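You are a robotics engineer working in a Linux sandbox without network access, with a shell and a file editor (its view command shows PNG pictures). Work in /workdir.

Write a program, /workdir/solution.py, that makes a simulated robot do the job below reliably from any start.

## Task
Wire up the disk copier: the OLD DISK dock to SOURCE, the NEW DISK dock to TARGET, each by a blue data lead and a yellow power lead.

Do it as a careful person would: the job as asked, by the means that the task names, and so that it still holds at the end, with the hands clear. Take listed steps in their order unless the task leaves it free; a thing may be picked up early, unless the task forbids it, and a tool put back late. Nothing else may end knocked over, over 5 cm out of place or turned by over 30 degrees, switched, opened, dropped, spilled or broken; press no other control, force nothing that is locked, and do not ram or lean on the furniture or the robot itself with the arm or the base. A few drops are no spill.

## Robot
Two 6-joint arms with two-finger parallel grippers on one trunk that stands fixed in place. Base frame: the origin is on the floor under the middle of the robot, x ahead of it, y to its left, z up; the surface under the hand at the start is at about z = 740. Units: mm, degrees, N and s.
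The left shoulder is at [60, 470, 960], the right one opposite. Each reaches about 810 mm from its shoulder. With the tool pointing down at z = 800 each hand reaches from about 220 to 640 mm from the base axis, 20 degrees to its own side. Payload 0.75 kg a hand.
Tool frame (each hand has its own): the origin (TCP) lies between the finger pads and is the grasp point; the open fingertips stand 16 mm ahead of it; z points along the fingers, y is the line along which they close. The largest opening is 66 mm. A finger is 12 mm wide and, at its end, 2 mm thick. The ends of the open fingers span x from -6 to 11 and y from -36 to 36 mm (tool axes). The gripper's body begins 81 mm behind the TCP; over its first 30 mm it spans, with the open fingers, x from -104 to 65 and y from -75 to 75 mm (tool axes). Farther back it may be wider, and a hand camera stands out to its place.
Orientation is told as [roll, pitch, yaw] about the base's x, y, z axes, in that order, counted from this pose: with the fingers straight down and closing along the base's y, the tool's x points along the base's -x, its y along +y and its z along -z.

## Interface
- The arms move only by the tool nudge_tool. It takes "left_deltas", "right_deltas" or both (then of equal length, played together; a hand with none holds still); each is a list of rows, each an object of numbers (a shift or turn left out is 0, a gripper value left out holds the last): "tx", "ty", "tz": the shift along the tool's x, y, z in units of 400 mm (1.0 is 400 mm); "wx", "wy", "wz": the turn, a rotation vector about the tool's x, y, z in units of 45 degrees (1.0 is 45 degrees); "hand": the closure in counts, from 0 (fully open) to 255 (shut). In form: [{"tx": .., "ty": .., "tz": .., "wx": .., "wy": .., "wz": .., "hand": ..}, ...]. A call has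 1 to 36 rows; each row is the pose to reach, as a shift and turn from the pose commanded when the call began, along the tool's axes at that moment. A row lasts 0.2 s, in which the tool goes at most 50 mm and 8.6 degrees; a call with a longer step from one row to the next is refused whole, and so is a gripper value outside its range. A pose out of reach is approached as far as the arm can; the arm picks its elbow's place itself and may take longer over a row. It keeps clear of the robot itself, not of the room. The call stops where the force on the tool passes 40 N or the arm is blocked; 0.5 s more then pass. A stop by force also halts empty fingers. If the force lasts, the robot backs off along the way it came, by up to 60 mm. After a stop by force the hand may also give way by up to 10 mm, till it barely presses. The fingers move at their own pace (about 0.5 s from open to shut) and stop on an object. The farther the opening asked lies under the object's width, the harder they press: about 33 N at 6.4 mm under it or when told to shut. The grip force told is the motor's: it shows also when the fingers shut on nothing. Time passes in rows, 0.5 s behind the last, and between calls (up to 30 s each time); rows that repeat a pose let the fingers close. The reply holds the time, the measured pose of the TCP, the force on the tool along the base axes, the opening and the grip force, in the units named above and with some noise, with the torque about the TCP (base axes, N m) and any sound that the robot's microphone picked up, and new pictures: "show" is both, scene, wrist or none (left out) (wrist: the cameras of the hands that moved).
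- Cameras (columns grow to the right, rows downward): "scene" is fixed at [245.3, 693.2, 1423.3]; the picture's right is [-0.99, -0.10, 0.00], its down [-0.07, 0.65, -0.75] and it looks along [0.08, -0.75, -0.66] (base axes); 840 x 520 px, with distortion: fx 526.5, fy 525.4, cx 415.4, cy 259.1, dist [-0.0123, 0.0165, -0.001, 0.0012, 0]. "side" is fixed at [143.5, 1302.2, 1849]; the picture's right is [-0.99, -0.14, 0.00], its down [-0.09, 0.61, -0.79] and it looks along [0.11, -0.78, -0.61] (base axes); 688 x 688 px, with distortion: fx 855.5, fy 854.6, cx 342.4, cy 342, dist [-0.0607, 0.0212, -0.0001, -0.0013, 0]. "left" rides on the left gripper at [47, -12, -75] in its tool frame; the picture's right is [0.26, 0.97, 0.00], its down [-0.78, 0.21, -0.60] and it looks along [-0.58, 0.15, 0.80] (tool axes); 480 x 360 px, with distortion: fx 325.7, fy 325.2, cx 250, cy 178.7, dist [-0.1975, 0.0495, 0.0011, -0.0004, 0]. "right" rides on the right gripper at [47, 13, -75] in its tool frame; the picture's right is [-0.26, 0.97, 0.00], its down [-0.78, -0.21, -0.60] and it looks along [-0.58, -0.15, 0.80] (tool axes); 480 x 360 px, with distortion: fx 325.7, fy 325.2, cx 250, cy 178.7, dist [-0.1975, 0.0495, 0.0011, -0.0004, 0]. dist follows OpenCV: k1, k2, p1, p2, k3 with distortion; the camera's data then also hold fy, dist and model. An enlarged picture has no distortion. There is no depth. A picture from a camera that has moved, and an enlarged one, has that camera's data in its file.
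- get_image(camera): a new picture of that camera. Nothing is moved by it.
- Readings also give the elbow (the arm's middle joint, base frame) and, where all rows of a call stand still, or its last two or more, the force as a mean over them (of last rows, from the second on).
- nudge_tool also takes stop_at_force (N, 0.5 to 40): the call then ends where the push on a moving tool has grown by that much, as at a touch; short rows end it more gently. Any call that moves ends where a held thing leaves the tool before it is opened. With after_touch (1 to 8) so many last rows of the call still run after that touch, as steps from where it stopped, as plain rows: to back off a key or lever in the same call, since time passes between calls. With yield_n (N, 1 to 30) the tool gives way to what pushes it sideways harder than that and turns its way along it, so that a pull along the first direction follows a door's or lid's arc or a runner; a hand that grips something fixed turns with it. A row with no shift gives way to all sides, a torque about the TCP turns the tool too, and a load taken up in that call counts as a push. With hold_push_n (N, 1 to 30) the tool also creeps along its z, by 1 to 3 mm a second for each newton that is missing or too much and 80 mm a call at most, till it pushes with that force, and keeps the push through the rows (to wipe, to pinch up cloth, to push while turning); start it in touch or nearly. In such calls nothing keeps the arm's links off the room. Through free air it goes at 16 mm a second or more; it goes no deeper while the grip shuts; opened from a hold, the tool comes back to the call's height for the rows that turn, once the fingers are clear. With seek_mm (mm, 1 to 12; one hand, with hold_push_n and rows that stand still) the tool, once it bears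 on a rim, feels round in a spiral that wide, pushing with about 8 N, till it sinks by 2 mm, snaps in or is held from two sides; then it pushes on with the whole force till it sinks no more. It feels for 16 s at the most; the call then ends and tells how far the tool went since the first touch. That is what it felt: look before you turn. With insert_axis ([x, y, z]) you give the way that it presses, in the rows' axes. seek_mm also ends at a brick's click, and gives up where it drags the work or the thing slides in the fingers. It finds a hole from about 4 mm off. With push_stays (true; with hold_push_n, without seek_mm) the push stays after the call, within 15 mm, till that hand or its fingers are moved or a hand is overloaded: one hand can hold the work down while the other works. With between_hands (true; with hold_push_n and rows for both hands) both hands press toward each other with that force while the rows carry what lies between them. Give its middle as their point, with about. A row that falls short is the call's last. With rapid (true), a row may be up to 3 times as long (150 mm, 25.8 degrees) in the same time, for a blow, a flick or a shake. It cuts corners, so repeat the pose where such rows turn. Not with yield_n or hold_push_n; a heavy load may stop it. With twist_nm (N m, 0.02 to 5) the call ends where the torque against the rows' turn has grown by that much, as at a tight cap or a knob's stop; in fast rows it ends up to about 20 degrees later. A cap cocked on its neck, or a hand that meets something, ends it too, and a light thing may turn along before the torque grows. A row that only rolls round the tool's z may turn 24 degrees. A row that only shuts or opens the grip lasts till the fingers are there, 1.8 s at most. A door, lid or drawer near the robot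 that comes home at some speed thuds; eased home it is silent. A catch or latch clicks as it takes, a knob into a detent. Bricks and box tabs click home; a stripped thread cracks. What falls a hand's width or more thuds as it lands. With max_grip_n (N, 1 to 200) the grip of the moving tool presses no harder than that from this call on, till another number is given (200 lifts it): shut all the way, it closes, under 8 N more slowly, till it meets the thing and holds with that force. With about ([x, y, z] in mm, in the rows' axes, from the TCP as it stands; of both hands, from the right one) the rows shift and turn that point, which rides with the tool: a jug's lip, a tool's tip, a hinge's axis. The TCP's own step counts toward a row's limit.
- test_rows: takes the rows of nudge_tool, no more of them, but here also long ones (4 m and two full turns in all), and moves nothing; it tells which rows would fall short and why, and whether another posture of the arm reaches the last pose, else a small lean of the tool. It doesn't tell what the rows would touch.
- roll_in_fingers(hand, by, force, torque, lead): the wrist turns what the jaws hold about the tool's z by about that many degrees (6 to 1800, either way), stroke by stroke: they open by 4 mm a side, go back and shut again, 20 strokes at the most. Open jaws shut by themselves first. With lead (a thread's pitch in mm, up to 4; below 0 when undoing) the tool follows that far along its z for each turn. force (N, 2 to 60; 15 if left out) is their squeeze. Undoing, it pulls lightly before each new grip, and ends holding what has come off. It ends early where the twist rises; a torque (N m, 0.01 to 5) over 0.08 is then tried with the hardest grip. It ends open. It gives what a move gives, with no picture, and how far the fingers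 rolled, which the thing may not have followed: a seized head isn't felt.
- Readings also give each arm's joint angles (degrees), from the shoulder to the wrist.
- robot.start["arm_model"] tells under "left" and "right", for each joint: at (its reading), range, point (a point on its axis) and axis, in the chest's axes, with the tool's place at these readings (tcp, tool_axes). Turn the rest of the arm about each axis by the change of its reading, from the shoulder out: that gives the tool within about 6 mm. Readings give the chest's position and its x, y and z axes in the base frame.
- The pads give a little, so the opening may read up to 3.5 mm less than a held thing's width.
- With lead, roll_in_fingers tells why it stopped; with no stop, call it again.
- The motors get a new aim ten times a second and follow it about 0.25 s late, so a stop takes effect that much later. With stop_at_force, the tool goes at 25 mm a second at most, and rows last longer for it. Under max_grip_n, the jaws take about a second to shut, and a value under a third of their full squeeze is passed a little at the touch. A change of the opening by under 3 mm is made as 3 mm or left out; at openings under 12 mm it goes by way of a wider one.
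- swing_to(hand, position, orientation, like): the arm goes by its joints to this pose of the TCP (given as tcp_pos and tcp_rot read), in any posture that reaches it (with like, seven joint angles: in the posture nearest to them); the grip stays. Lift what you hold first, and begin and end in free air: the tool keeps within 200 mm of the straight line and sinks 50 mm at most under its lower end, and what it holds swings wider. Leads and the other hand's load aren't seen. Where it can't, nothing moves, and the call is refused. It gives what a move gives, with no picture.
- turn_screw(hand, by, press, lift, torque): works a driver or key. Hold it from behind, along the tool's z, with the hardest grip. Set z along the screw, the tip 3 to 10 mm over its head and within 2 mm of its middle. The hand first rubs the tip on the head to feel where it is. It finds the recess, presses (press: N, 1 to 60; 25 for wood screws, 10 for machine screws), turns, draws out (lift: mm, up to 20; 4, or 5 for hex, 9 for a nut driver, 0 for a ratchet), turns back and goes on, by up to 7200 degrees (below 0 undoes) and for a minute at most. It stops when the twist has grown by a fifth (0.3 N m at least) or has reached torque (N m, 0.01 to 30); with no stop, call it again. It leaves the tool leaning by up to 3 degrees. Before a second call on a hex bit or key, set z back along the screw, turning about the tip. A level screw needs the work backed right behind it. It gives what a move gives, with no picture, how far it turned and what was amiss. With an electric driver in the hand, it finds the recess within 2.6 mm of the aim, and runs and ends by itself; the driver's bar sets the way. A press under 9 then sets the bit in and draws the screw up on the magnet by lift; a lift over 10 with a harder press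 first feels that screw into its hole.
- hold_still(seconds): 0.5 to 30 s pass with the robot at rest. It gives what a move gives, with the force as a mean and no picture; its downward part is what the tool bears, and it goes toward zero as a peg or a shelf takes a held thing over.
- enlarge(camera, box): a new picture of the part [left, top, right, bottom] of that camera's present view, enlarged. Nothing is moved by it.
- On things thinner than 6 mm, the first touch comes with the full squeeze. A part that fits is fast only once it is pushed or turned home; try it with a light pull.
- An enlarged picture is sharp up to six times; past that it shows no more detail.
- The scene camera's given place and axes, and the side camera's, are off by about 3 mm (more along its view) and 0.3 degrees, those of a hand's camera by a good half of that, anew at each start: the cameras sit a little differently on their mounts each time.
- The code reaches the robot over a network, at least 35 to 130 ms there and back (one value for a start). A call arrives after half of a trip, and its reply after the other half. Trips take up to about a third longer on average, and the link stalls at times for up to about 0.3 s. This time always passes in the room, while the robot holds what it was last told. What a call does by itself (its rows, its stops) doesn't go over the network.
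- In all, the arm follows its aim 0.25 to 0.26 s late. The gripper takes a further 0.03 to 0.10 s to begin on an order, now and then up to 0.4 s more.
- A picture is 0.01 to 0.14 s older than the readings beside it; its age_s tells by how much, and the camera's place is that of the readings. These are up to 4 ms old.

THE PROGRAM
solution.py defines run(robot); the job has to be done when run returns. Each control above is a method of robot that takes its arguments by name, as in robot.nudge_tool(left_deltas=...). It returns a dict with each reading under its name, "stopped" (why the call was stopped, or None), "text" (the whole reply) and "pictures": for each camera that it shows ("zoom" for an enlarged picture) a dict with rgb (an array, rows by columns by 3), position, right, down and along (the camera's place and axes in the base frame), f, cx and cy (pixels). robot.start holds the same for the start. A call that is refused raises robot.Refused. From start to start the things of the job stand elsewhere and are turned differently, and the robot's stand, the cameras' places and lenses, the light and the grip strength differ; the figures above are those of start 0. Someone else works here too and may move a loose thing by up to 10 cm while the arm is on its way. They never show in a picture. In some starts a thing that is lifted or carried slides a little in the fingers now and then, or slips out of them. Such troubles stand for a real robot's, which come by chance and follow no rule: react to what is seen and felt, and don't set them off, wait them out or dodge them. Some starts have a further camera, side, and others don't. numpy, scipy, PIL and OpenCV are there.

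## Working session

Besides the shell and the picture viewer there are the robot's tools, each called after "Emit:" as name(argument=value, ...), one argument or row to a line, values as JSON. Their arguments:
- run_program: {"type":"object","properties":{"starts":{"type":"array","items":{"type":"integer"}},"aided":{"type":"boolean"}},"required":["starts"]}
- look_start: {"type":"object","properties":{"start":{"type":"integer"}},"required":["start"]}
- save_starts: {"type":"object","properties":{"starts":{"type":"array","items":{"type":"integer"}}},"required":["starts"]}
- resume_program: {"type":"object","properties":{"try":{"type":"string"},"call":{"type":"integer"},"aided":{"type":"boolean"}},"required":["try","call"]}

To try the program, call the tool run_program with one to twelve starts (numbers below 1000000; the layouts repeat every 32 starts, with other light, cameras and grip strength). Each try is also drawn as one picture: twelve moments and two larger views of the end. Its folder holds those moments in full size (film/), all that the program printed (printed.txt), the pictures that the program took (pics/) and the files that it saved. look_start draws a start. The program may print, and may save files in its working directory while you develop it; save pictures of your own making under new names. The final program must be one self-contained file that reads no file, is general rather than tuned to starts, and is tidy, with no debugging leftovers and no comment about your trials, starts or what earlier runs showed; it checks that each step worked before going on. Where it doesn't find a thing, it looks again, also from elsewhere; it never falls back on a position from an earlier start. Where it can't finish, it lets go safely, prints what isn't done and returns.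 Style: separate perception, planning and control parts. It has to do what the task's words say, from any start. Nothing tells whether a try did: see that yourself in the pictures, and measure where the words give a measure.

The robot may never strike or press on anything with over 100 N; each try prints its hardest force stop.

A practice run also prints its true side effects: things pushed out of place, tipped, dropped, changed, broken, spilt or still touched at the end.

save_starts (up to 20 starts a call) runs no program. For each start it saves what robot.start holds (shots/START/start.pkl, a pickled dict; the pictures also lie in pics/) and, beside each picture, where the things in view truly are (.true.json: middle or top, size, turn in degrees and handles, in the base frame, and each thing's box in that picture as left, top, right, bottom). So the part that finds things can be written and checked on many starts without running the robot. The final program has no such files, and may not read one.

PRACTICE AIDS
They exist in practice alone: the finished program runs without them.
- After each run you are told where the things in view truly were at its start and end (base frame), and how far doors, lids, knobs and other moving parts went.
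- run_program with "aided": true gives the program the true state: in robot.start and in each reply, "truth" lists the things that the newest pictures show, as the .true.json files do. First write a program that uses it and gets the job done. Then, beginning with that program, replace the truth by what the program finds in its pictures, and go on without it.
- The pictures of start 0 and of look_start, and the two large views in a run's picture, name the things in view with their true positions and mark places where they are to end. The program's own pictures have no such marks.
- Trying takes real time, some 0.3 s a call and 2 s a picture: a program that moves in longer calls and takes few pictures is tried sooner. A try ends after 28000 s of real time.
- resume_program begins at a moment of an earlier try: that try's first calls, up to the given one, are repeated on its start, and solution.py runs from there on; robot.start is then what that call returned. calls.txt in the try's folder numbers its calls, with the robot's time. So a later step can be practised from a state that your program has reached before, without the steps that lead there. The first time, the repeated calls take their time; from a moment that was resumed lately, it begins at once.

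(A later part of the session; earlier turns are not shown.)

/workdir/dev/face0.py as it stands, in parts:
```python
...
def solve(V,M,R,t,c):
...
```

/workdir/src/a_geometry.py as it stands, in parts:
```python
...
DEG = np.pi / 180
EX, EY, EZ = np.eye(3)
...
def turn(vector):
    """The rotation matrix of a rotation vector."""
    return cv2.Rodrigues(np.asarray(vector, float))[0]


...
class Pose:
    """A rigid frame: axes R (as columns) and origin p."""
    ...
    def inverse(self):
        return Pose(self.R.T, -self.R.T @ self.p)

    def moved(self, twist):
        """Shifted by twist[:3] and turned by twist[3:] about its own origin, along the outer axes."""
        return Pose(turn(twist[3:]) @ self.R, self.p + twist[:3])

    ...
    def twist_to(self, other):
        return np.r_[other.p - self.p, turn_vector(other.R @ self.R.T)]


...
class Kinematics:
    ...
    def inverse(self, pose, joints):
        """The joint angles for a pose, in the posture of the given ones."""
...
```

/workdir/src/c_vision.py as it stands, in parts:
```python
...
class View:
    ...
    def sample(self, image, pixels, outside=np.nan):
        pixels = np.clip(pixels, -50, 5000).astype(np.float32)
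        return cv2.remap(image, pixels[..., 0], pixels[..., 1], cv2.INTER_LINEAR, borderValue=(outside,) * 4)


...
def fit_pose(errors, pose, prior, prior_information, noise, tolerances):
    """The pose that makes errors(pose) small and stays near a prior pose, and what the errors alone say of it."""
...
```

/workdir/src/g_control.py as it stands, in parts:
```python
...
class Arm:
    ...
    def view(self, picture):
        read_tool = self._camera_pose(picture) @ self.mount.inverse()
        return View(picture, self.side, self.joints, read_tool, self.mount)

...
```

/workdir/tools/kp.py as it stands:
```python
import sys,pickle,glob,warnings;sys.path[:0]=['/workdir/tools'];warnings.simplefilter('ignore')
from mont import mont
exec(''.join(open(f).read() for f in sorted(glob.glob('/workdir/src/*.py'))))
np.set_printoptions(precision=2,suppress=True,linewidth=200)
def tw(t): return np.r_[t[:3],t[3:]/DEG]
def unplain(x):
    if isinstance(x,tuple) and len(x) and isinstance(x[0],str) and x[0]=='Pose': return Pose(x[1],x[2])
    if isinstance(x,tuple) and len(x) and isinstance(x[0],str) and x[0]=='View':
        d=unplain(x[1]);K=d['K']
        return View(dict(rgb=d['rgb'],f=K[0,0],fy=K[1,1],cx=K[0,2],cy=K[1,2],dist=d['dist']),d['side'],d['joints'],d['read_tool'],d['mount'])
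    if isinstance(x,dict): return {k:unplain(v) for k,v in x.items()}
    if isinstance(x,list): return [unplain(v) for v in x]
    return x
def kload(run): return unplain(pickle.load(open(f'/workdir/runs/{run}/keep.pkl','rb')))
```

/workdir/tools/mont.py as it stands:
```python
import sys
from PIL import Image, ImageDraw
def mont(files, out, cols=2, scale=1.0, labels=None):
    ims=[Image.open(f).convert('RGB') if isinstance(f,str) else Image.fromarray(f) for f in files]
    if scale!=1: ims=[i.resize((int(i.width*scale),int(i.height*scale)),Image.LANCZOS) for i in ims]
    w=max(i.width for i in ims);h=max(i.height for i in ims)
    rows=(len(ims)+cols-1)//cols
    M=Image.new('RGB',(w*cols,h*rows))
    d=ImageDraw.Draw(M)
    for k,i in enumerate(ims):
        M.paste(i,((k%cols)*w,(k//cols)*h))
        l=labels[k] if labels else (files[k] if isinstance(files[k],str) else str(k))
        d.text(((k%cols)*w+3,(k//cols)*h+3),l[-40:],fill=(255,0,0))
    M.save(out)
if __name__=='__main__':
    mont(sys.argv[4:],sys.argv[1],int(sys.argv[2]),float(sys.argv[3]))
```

View /workdir/view/a.png

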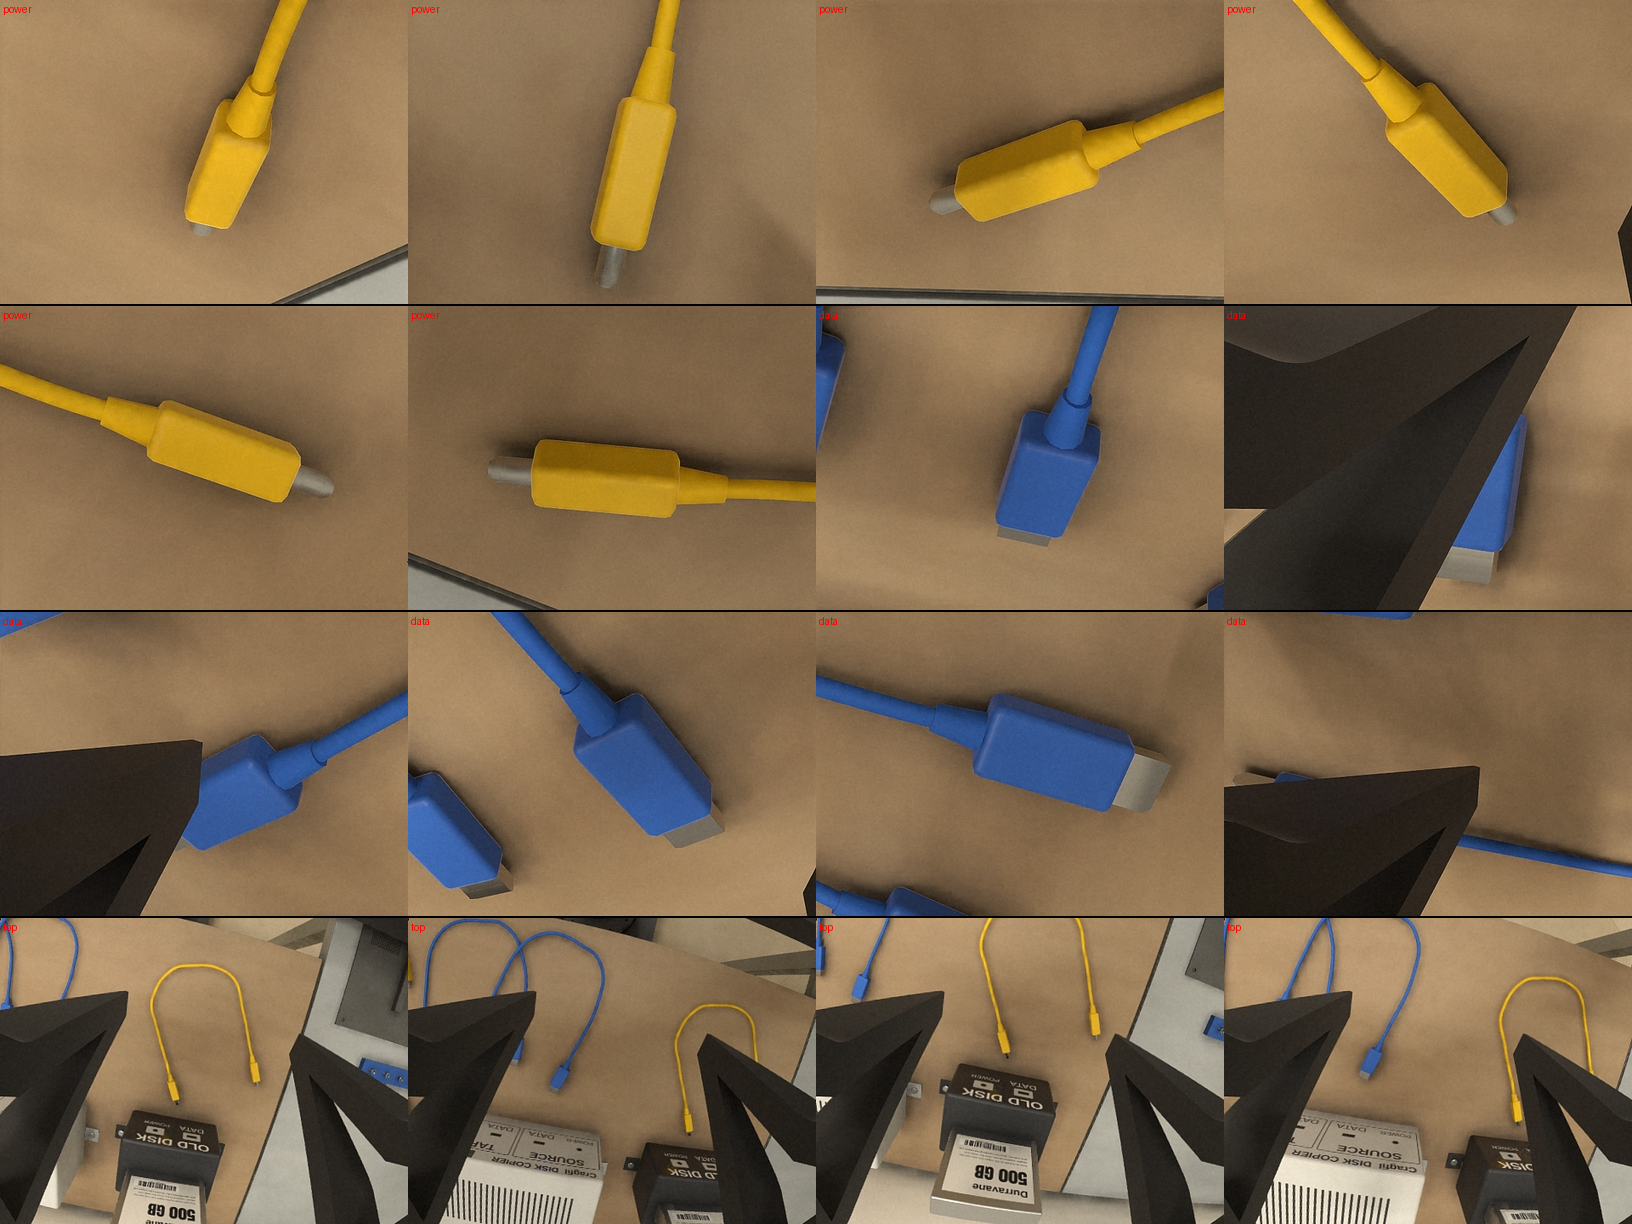

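```bash
cd /workdir; cat >> src/b_models.py <<'EOF'
@dataclass
class PlugShape:
    """A plug about its body's middle: x points to the metal nose, and z is up as it lies flat."""
    length: float
    width: float
    height: float
    rounding: float
    boot_length: float
    boot_radii: tuple
    nose_length: float
    cord_radius: float

    @property
    def tip(self):
        return EX * (self.length / 2 + self.nose_length)

    @property
    def tail(self):
        return -EX * (self.length / 2 + self.boot_length)

    def body(self):
        a, b = np.meshgrid(np.linspace(0, np.pi / 2, 4), np.linspace(0, np.pi / 2, 4))
        corner = np.c_[(np.cos(a) * np.cos(b)).ravel(), (np.sin(a) * np.cos(b)).ravel(), np.sin(b).ravel()]
        corner = (corner - 1) * self.rounding + np.array([self.length, self.width, self.height]) / 2
        return np.vstack([corner * signs for signs in itertools.product((-1, 1), repeat=3)])

    def boot(self):
        return np.vstack([ring(-self.length / 2, self.boot_radii[0]), ring(self.tail[0], self.boot_radii[1])])

    def cord_stub(self):
        return np.vstack([ring(self.tail[0], self.cord_radius), ring(self.tail[0] - 40, self.cord_radius + 3)])


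def ring(x, radius):
    angles = np.linspace(0, 2 * np.pi, 20, endpoint=False)
    return np.c_[np.full(20, x), radius * np.cos(angles), radius * np.sin(angles)]


PLUGS = {
    "data": PlugShape(30.0, 16.0, 10.0, 1.5, 10.0, (3.8, 2.6), 9.0, 2.2),
    "power": PlugShape(30.0, 11.0, 11.0, 1.5, 10.0, (3.8, 2.6), 10.0, 2.0),
}


EOF
cat > src/e_plugs.py <<'EOF'
# ======================================================================================
# Perception: plugs
# ======================================================================================

def colour_margin(rgb, kind):
    """Above 0 where a pixel has the colour of this kind of lead."""
    r, g, b = np.moveaxis(rgb.astype(np.float32), -1, 0)
    if kind == "data":
        return (b - r) / (b + r + 20) - 0.2
    return np.minimum((g - b) / (g + b + 25) - 0.38, (r - b) / (r + b + 25) - 0.4)


def plug_outline(view, shape, pose, spacing):
    """Points of the plug on its silhouette, with their pixels and outward normals."""
    parts = [shape.body(), shape.boot(), shape.cord_stub()]
    pixels = [view.pixels(pose(part)) for part in parts]
    hulls = [cv2.convexHull(p.astype(np.float32), returnPoints=False).ravel() for p in pixels]
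    found = []
    for k in (0, 1):
        others = [pixels[i][hulls[i]].astype(np.float32) for i in range(3) if i != k]
        corners, solid = pixels[k][hulls[k]], parts[k][hulls[k]]
        sides = np.roll(corners, -1, axis=0) - corners
        lengths = np.linalg.norm(sides, axis=1)
        ends = np.cumsum(lengths)
        for distance in np.arange(0, ends[-1], spacing):
            i = np.searchsorted(ends, distance, side="right")
            point = solid[i] + (solid[(i + 1) % len(solid)] - solid[i]) * (1 - (ends[i] - distance) / lengths[i])
            pixel = view.pixels(pose(point))
            if all(cv2.pointPolygonTest(other, tuple(pixel), True) < -spacing / 3 for other in others):
                normal = np.array([sides[i, 1], -sides[i, 0]]) / lengths[i]
                found.append((point, pixel, normal * np.sign(normal @ (pixel - corners.mean(axis=0)))))
    return [np.array(column) for column in zip(*found)]


@dataclass
class EdgeMatches:
    """Silhouette points of a plug, the pixels of the edges found for them, and the edges' normals."""
    points: np.ndarray
    pixels: np.ndarray
    normals: np.ndarray
    sought: int

    def errors(self, view, pose):
        return ((view.pixels(pose(self.points)) - self.pixels) * self.normals).sum(axis=1, keepdims=True)


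def match_edges(view, kind, shape, pose, reach, hidden=None):
    """Finds where the plug's colour ends, within reach mm of the silhouette that the pose gives."""
    scale = view.K[0, 0] / np.linalg.norm(pose.p)
    points, pixels, normals = plug_outline(view, shape, pose, max(2.0, 0.8 * scale))
    usable = (pixels > 5).all(axis=1) & (pixels < [view.width - 6, view.height - 6]).all(axis=1)
    if hidden is not None:
        usable &= ~hidden(pose(points))
    if usable.sum() < 12:
        return None
    points, pixels, normals = points[usable], pixels[usable], normals[usable]
    blur = int(np.clip(0.8 * scale, 4, 7))
    steps = np.arange(-int(2 * reach * scale) - blur - 2, int(2 * reach * scale) + blur + 3) / 2
    colours = view.sample(view.rgb.astype(np.float32), pixels[:, None] + steps[None, :, None] * normals[:, None], 0.0)
    inside = colour_margin(colours, kind) > 0
    found = []
    for i in range(len(points)):
        edges = [k for k in np.nonzero(inside[i, :-1] & ~inside[i, 1:])[0]
                 if blur <= k < len(steps) - blur - 1 and inside[i, k - 2:k].all() and not inside[i, k + 1:k + 4].any()]
        if edges:
            k = min(edges, key=lambda k: abs(steps[k]))
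            profile = colours[i, k - blur:k + blur + 2]
            profile = profile - profile.mean(axis=1, keepdims=True)
            contrast = profile[0] - profile[-1]
            share = np.clip((profile - profile[-1]) @ contrast / (contrast @ contrast + 1e-6), 0, 1)
            found.append((points[i], pixels[i] + normals[i] * (steps[k - blur] + share.sum() / 2 - 0.25), normals[i]))
    return EdgeMatches(*map(np.array, zip(*found)), len(points)) if len(found) >= 12 else None


EOF
cat > dev/an8.py <<'EOF'
import sys,pickle;sys.path[:0]=['tools','dev']
from kp import *
from scipy.optimize import least_squares
K=kload('008_start0');ims=[]
def mk(x,base): return PlugShape(x[0],x[1],x[2],x[3],x[4],(x[5],x[6]),base.nose_length,base.cord_radius)
for kind,P,sel in (('power',[414,332,-64],[0,1,2,3,4,5]),('data',[405,-36,-92],[0,3,4])):
    S=[k for k in K if k['tag']==kind];S=[S[i] for i in sel];b=PLUGS[kind]
    W=Pose(turn(EZ*(P[2]+90)*DEG),[P[0],P[1],740+b.height/2]);x=np.r_[b.length,b.width,b.height,b.rounding,b.boot_length,b.boot_radii]
    poses=[k['cam'].inverse()@W for k in S]
    for i,k in enumerate(S):
        v=k['view'];pr=poses[i]
        for reach in (6,4,2,1):
            M=match_edges(v,kind,b,poses[i],reach);sc=v.K[0,0]/150
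            poses[i],_,_=fit_pose(lambda p:M.errors(v,p),poses[i],pr,np.diag(1/np.r_[[3]*3,[1*DEG]*3]**2),1,np.geomspace(reach*sc,reach*sc/4,5))
        print(kind,(k['cam']@poses[i]).p)
    pri=[Pose((k['cam'].inverse()@W).R,p.p) for k,p in zip(S,poses)]
    for it in range(8):
        N=7+6*len(S);H=np.zeros((N,N));g=np.zeros(N);es=[]
        for i,k in enumerate(S):
            v=k['view'];M=match_edges(v,kind,mk(x,b),poses[i],.8);e=M.errors(v,poses[i])[:,0];es+=list(e)
            def sup(xx):
                sh=mk(xx,b);isb=M.points[:,0]>-x[0]/2-1e-6
                return np.where(isb,(v.pixels(poses[i](sh.body()))@M.normals.T).max(0),(v.pixels(poses[i](sh.boot()))@M.normals.T).max(0))
            J=np.zeros((len(e),N));J[:,:7]=np.stack([(sup(x+d*.01)-sup(x))/.01 for d in np.eye(7)],1)
            J[:,7+6*i:13+6*i]=np.stack([(M.errors(v,poses[i].moved(t*1e-4))[:,0]-e)/1e-4 for t in np.eye(6)],1)
            w=1/(1+e**2/1)**2;H+=(J.T*w)@J;g-=(J.T*w)@e
            I=np.diag(1/np.r_[[.15]*3,[.4*DEG]*3]**2);sl=np.s_[7+6*i:13+6*i];H[sl,sl]+=I
            Wm=np.mean([(kk['cam']@p).p for kk,p in zip(S,poses)],0);g[sl]+=I@poses[i].twist_to(Pose(pri[i].R,k['cam'].inverse()(Wm)))
        d=np.linalg.solve(H+np.eye(N)*.1,g);x+=d[:7];poses=[p.moved(d[7+6*i:13+6*i]) for i,p in enumerate(poses)]
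    print(kind,x,np.median(np.abs(es)),Wm)
    for i in ((1,5) if kind=='power' else (1,2)):
        v=S[i]['view'];im=v.rgb.copy();sh=mk(x,b)
        for p in plug_outline(v,sh,poses[i],4)[1]: cv2.circle(im,tuple(np.round(p).astype(int)),0,(255,0,0))
        hw,hh=(6,2.25) if kind=='data' else (2.75,2.75)
        pts=np.vstack([ring(sh.tip[0],2.75),ring(sh.length/2,2.75)]) if kind=='power' else np.array([[a,s*hw,t*hh] for a in (sh.tip[0],sh.length/2) for s in(-1,1) for t in (-1,1)])
        for p in v.pixels(poses[i](pts)): cv2.circle(im,tuple(np.round(p).astype(int)),1,(0,255,0))
        c=v.pixels(poses[i].p).astype(int);ims.append(np.pad(im,((150,150),(150,150),(0,0)))[c[1]+20:c[1]+300,c[0]:c[0]+300])
mont(ims,'view/a.png',4,1.5)
EOF
python3 dev/an8.py
```

```text
power [416.63 339.14 740.4 ]
power [413.34 337.07 742.69]
power [413.93 340.45 740.47]
power [418.34 336.04 740.36]
power [415.27 336.19 741.35]
power [412.08 339.16 740.49]
power [29.39 10.76 10.73  1.72 10.7   4.35  2.48] 0.20446658134461276 [414.17 337.02 743.54]
data [415.26 -29.79 738.68]
data [412.33 -33.62 739.79]
data [410.87 -33.62 739.17]
data [29.87 15.84 10.03  1.92 10.17  3.98  2.87] 0.12578487396239268 [410.79 -31.96 741.74]
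```

View /workdir/view/a.png

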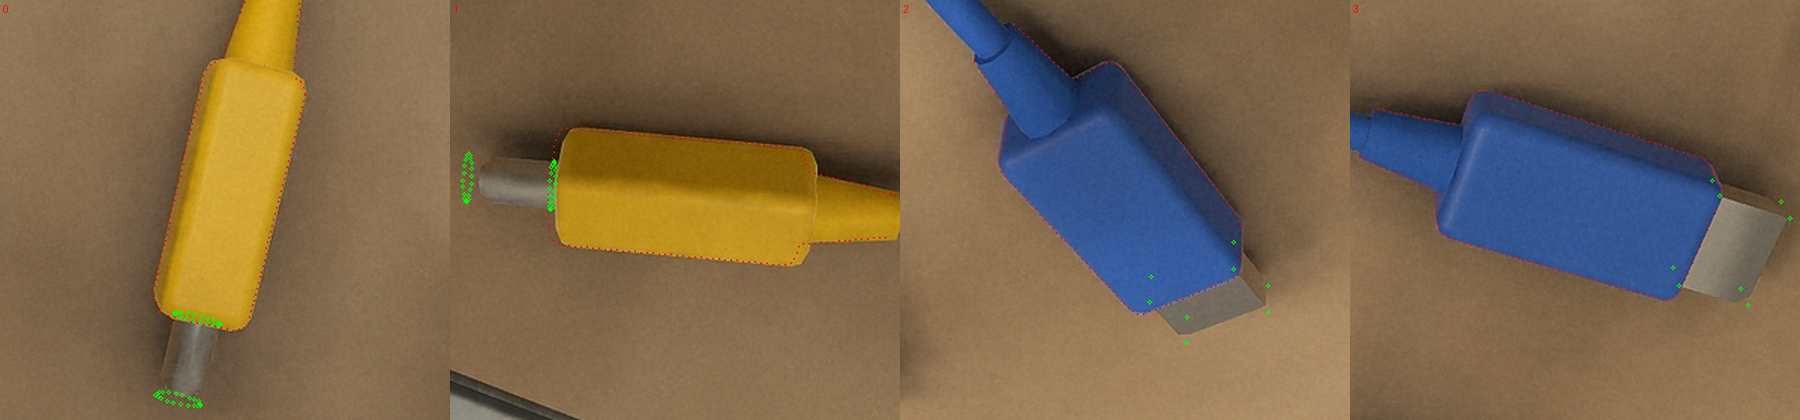

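```bash
cd /workdir; ls -la . src dev tools runs; wc -l src/*.py
```

```text
.:
total 80
drwxr-xr-x 10 agent agent  4096 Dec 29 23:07 .
drwxr-xr-x 22 root  root   4096 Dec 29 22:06 ..
drwxr-xr-x  2 agent agent  4096 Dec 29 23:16 dev
drwxr-xr-x  2 agent agent  4096 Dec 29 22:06 pics
drwxr-xr-x 11 agent agent  4096 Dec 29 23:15 runs
drwxr-xr-x 34 agent agent  4096 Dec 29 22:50 shots
-rw-r--r--  1 agent agent 34597 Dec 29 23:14 solution.py
drwxr-xr-x  2 agent agent  4096 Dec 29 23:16 src
drwxr-xr-x  3 agent agent  4096 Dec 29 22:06 start0
drwxr-xr-x  2 agent agent  4096 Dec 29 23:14 tools
drwxr-xr-x  2 agent agent  4096 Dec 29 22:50 view

dev:
total 6352
drwxr-xr-x  2 agent agent    4096 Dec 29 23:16 .
drwxr-xr-x 10 agent agent    4096 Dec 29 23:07 ..
-rw-r--r--  1 agent agent   73431 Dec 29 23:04 D_005_start0.pkl
-rw-r--r--  1 agent agent   74523 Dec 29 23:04 D_005_start6.pkl
-rw-r--r--  1 agent agent    1165 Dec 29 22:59 an1.py
-rw-r--r--  1 agent agent    3729 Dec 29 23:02 an2.py
-rw-r--r--  1 agent agent    1200 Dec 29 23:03 an3.py
-rw-r--r--  1 agent agent    1015 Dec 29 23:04 an4.py
-rw-r--r--  1 agent agent    1995 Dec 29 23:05 an5.py
-rw-r--r--  1 agent agent    1150 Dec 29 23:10 an6.py
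-rw-r--r--  1 agent agent    3383 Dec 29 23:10 an7.py
-rw-r--r--  1 agent agent    2796 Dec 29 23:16 an8.py
-rw-r--r--  1 agent agent 1261727 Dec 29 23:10 ba.pkl
-rw-r--r--  1 agent agent    1697 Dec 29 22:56 base.py
-rw-r--r--  1 agent agent    1790 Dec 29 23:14 common.py
-rw-r--r--  1 agent agent     941 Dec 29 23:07 dbg.py
-rw-r--r--  1 agent agent     767 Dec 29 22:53 e1.py
-rw-r--r--  1 agent agent     599 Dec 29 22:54 e2.py
-rw-r--r--  1 agent agent    1088 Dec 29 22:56 e3.py
-rw-r--r--  1 agent agent    2376 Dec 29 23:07 e4.py
-rw-r--r--  1 agent agent     929 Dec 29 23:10 e5.py
-rw-r--r--  1 agent agent     656 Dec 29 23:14 e6.py
-rw-r--r--  1 agent agent    8295 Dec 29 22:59 face0.py
-rw-r--r--  1 agent agent    1649 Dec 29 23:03 face_fit.pkl
-rw-r--r--  1 agent agent 4990049 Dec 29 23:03 track1.pkl

runs:
total 44
drwxr-xr-x 11 agent agent 4096 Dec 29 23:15 .
drwxr-xr-x 10 agent agent 4096 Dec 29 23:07 ..
drwxr-xr-x  4 agent agent 4096 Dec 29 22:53 003_start0
drwxr-xr-x  4 agent agent 4096 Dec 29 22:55 004_start2
drwxr-xr-x  4 agent agent 4096 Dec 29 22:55 004_start4
drwxr-xr-x  4 agent agent 4096 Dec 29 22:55 004_start6
drwxr-xr-x  4 agent agent 4096 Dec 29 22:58 005_start0
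drwxr-xr-x  4 agent agent 4096 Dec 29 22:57 005_start6
drwxr-xr-x  4 agent agent 4096 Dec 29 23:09 006_start0
drwxr-xr-x  4 agent agent 4096 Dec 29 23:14 007_start0
drwxr-xr-x  4 agent agent 4096 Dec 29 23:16 008_start0

src:
total 56
drwxr-xr-x  2 agent agent 4096 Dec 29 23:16 .
drwxr-xr-x 10 agent agent 4096 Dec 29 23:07 ..
-rw-r--r--  1 agent agent 5026 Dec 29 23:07 a_geometry.py
-rw-r--r--  1 agent agent 7008 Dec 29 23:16 b_models.py
-rw-r--r--  1 agent agent 9731 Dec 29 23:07 c_vision.py
-rw-r--r--  1 agent agent 6192 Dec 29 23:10 d_world.py
-rw-r--r--  1 agent agent 3856 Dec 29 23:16 e_plugs.py
-rw-r--r--  1 agent agent 4739 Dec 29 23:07 g_control.py

tools:
total 28
drwxr-xr-x  2 agent agent 4096 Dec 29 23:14 .
drwxr-xr-x 10 agent agent 4096 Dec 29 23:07 ..
-rw-r--r--  1 agent agent 1317 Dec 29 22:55 geo.py
-rw-r--r--  1 agent agent 1377 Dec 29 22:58 kin.py
-rw-r--r--  1 agent agent  903 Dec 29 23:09 kp.py
-rw-r--r--  1 agent agent  796 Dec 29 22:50 mont.py
-rw-r--r--  1 agent agent 1007 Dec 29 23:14 plot.py
  140 src/a_geometry.py
  156 src/b_models.py
  194 src/c_vision.py
  124 src/d_world.py
   74 src/e_plugs.py
   99 src/g_control.py
  787 total
```

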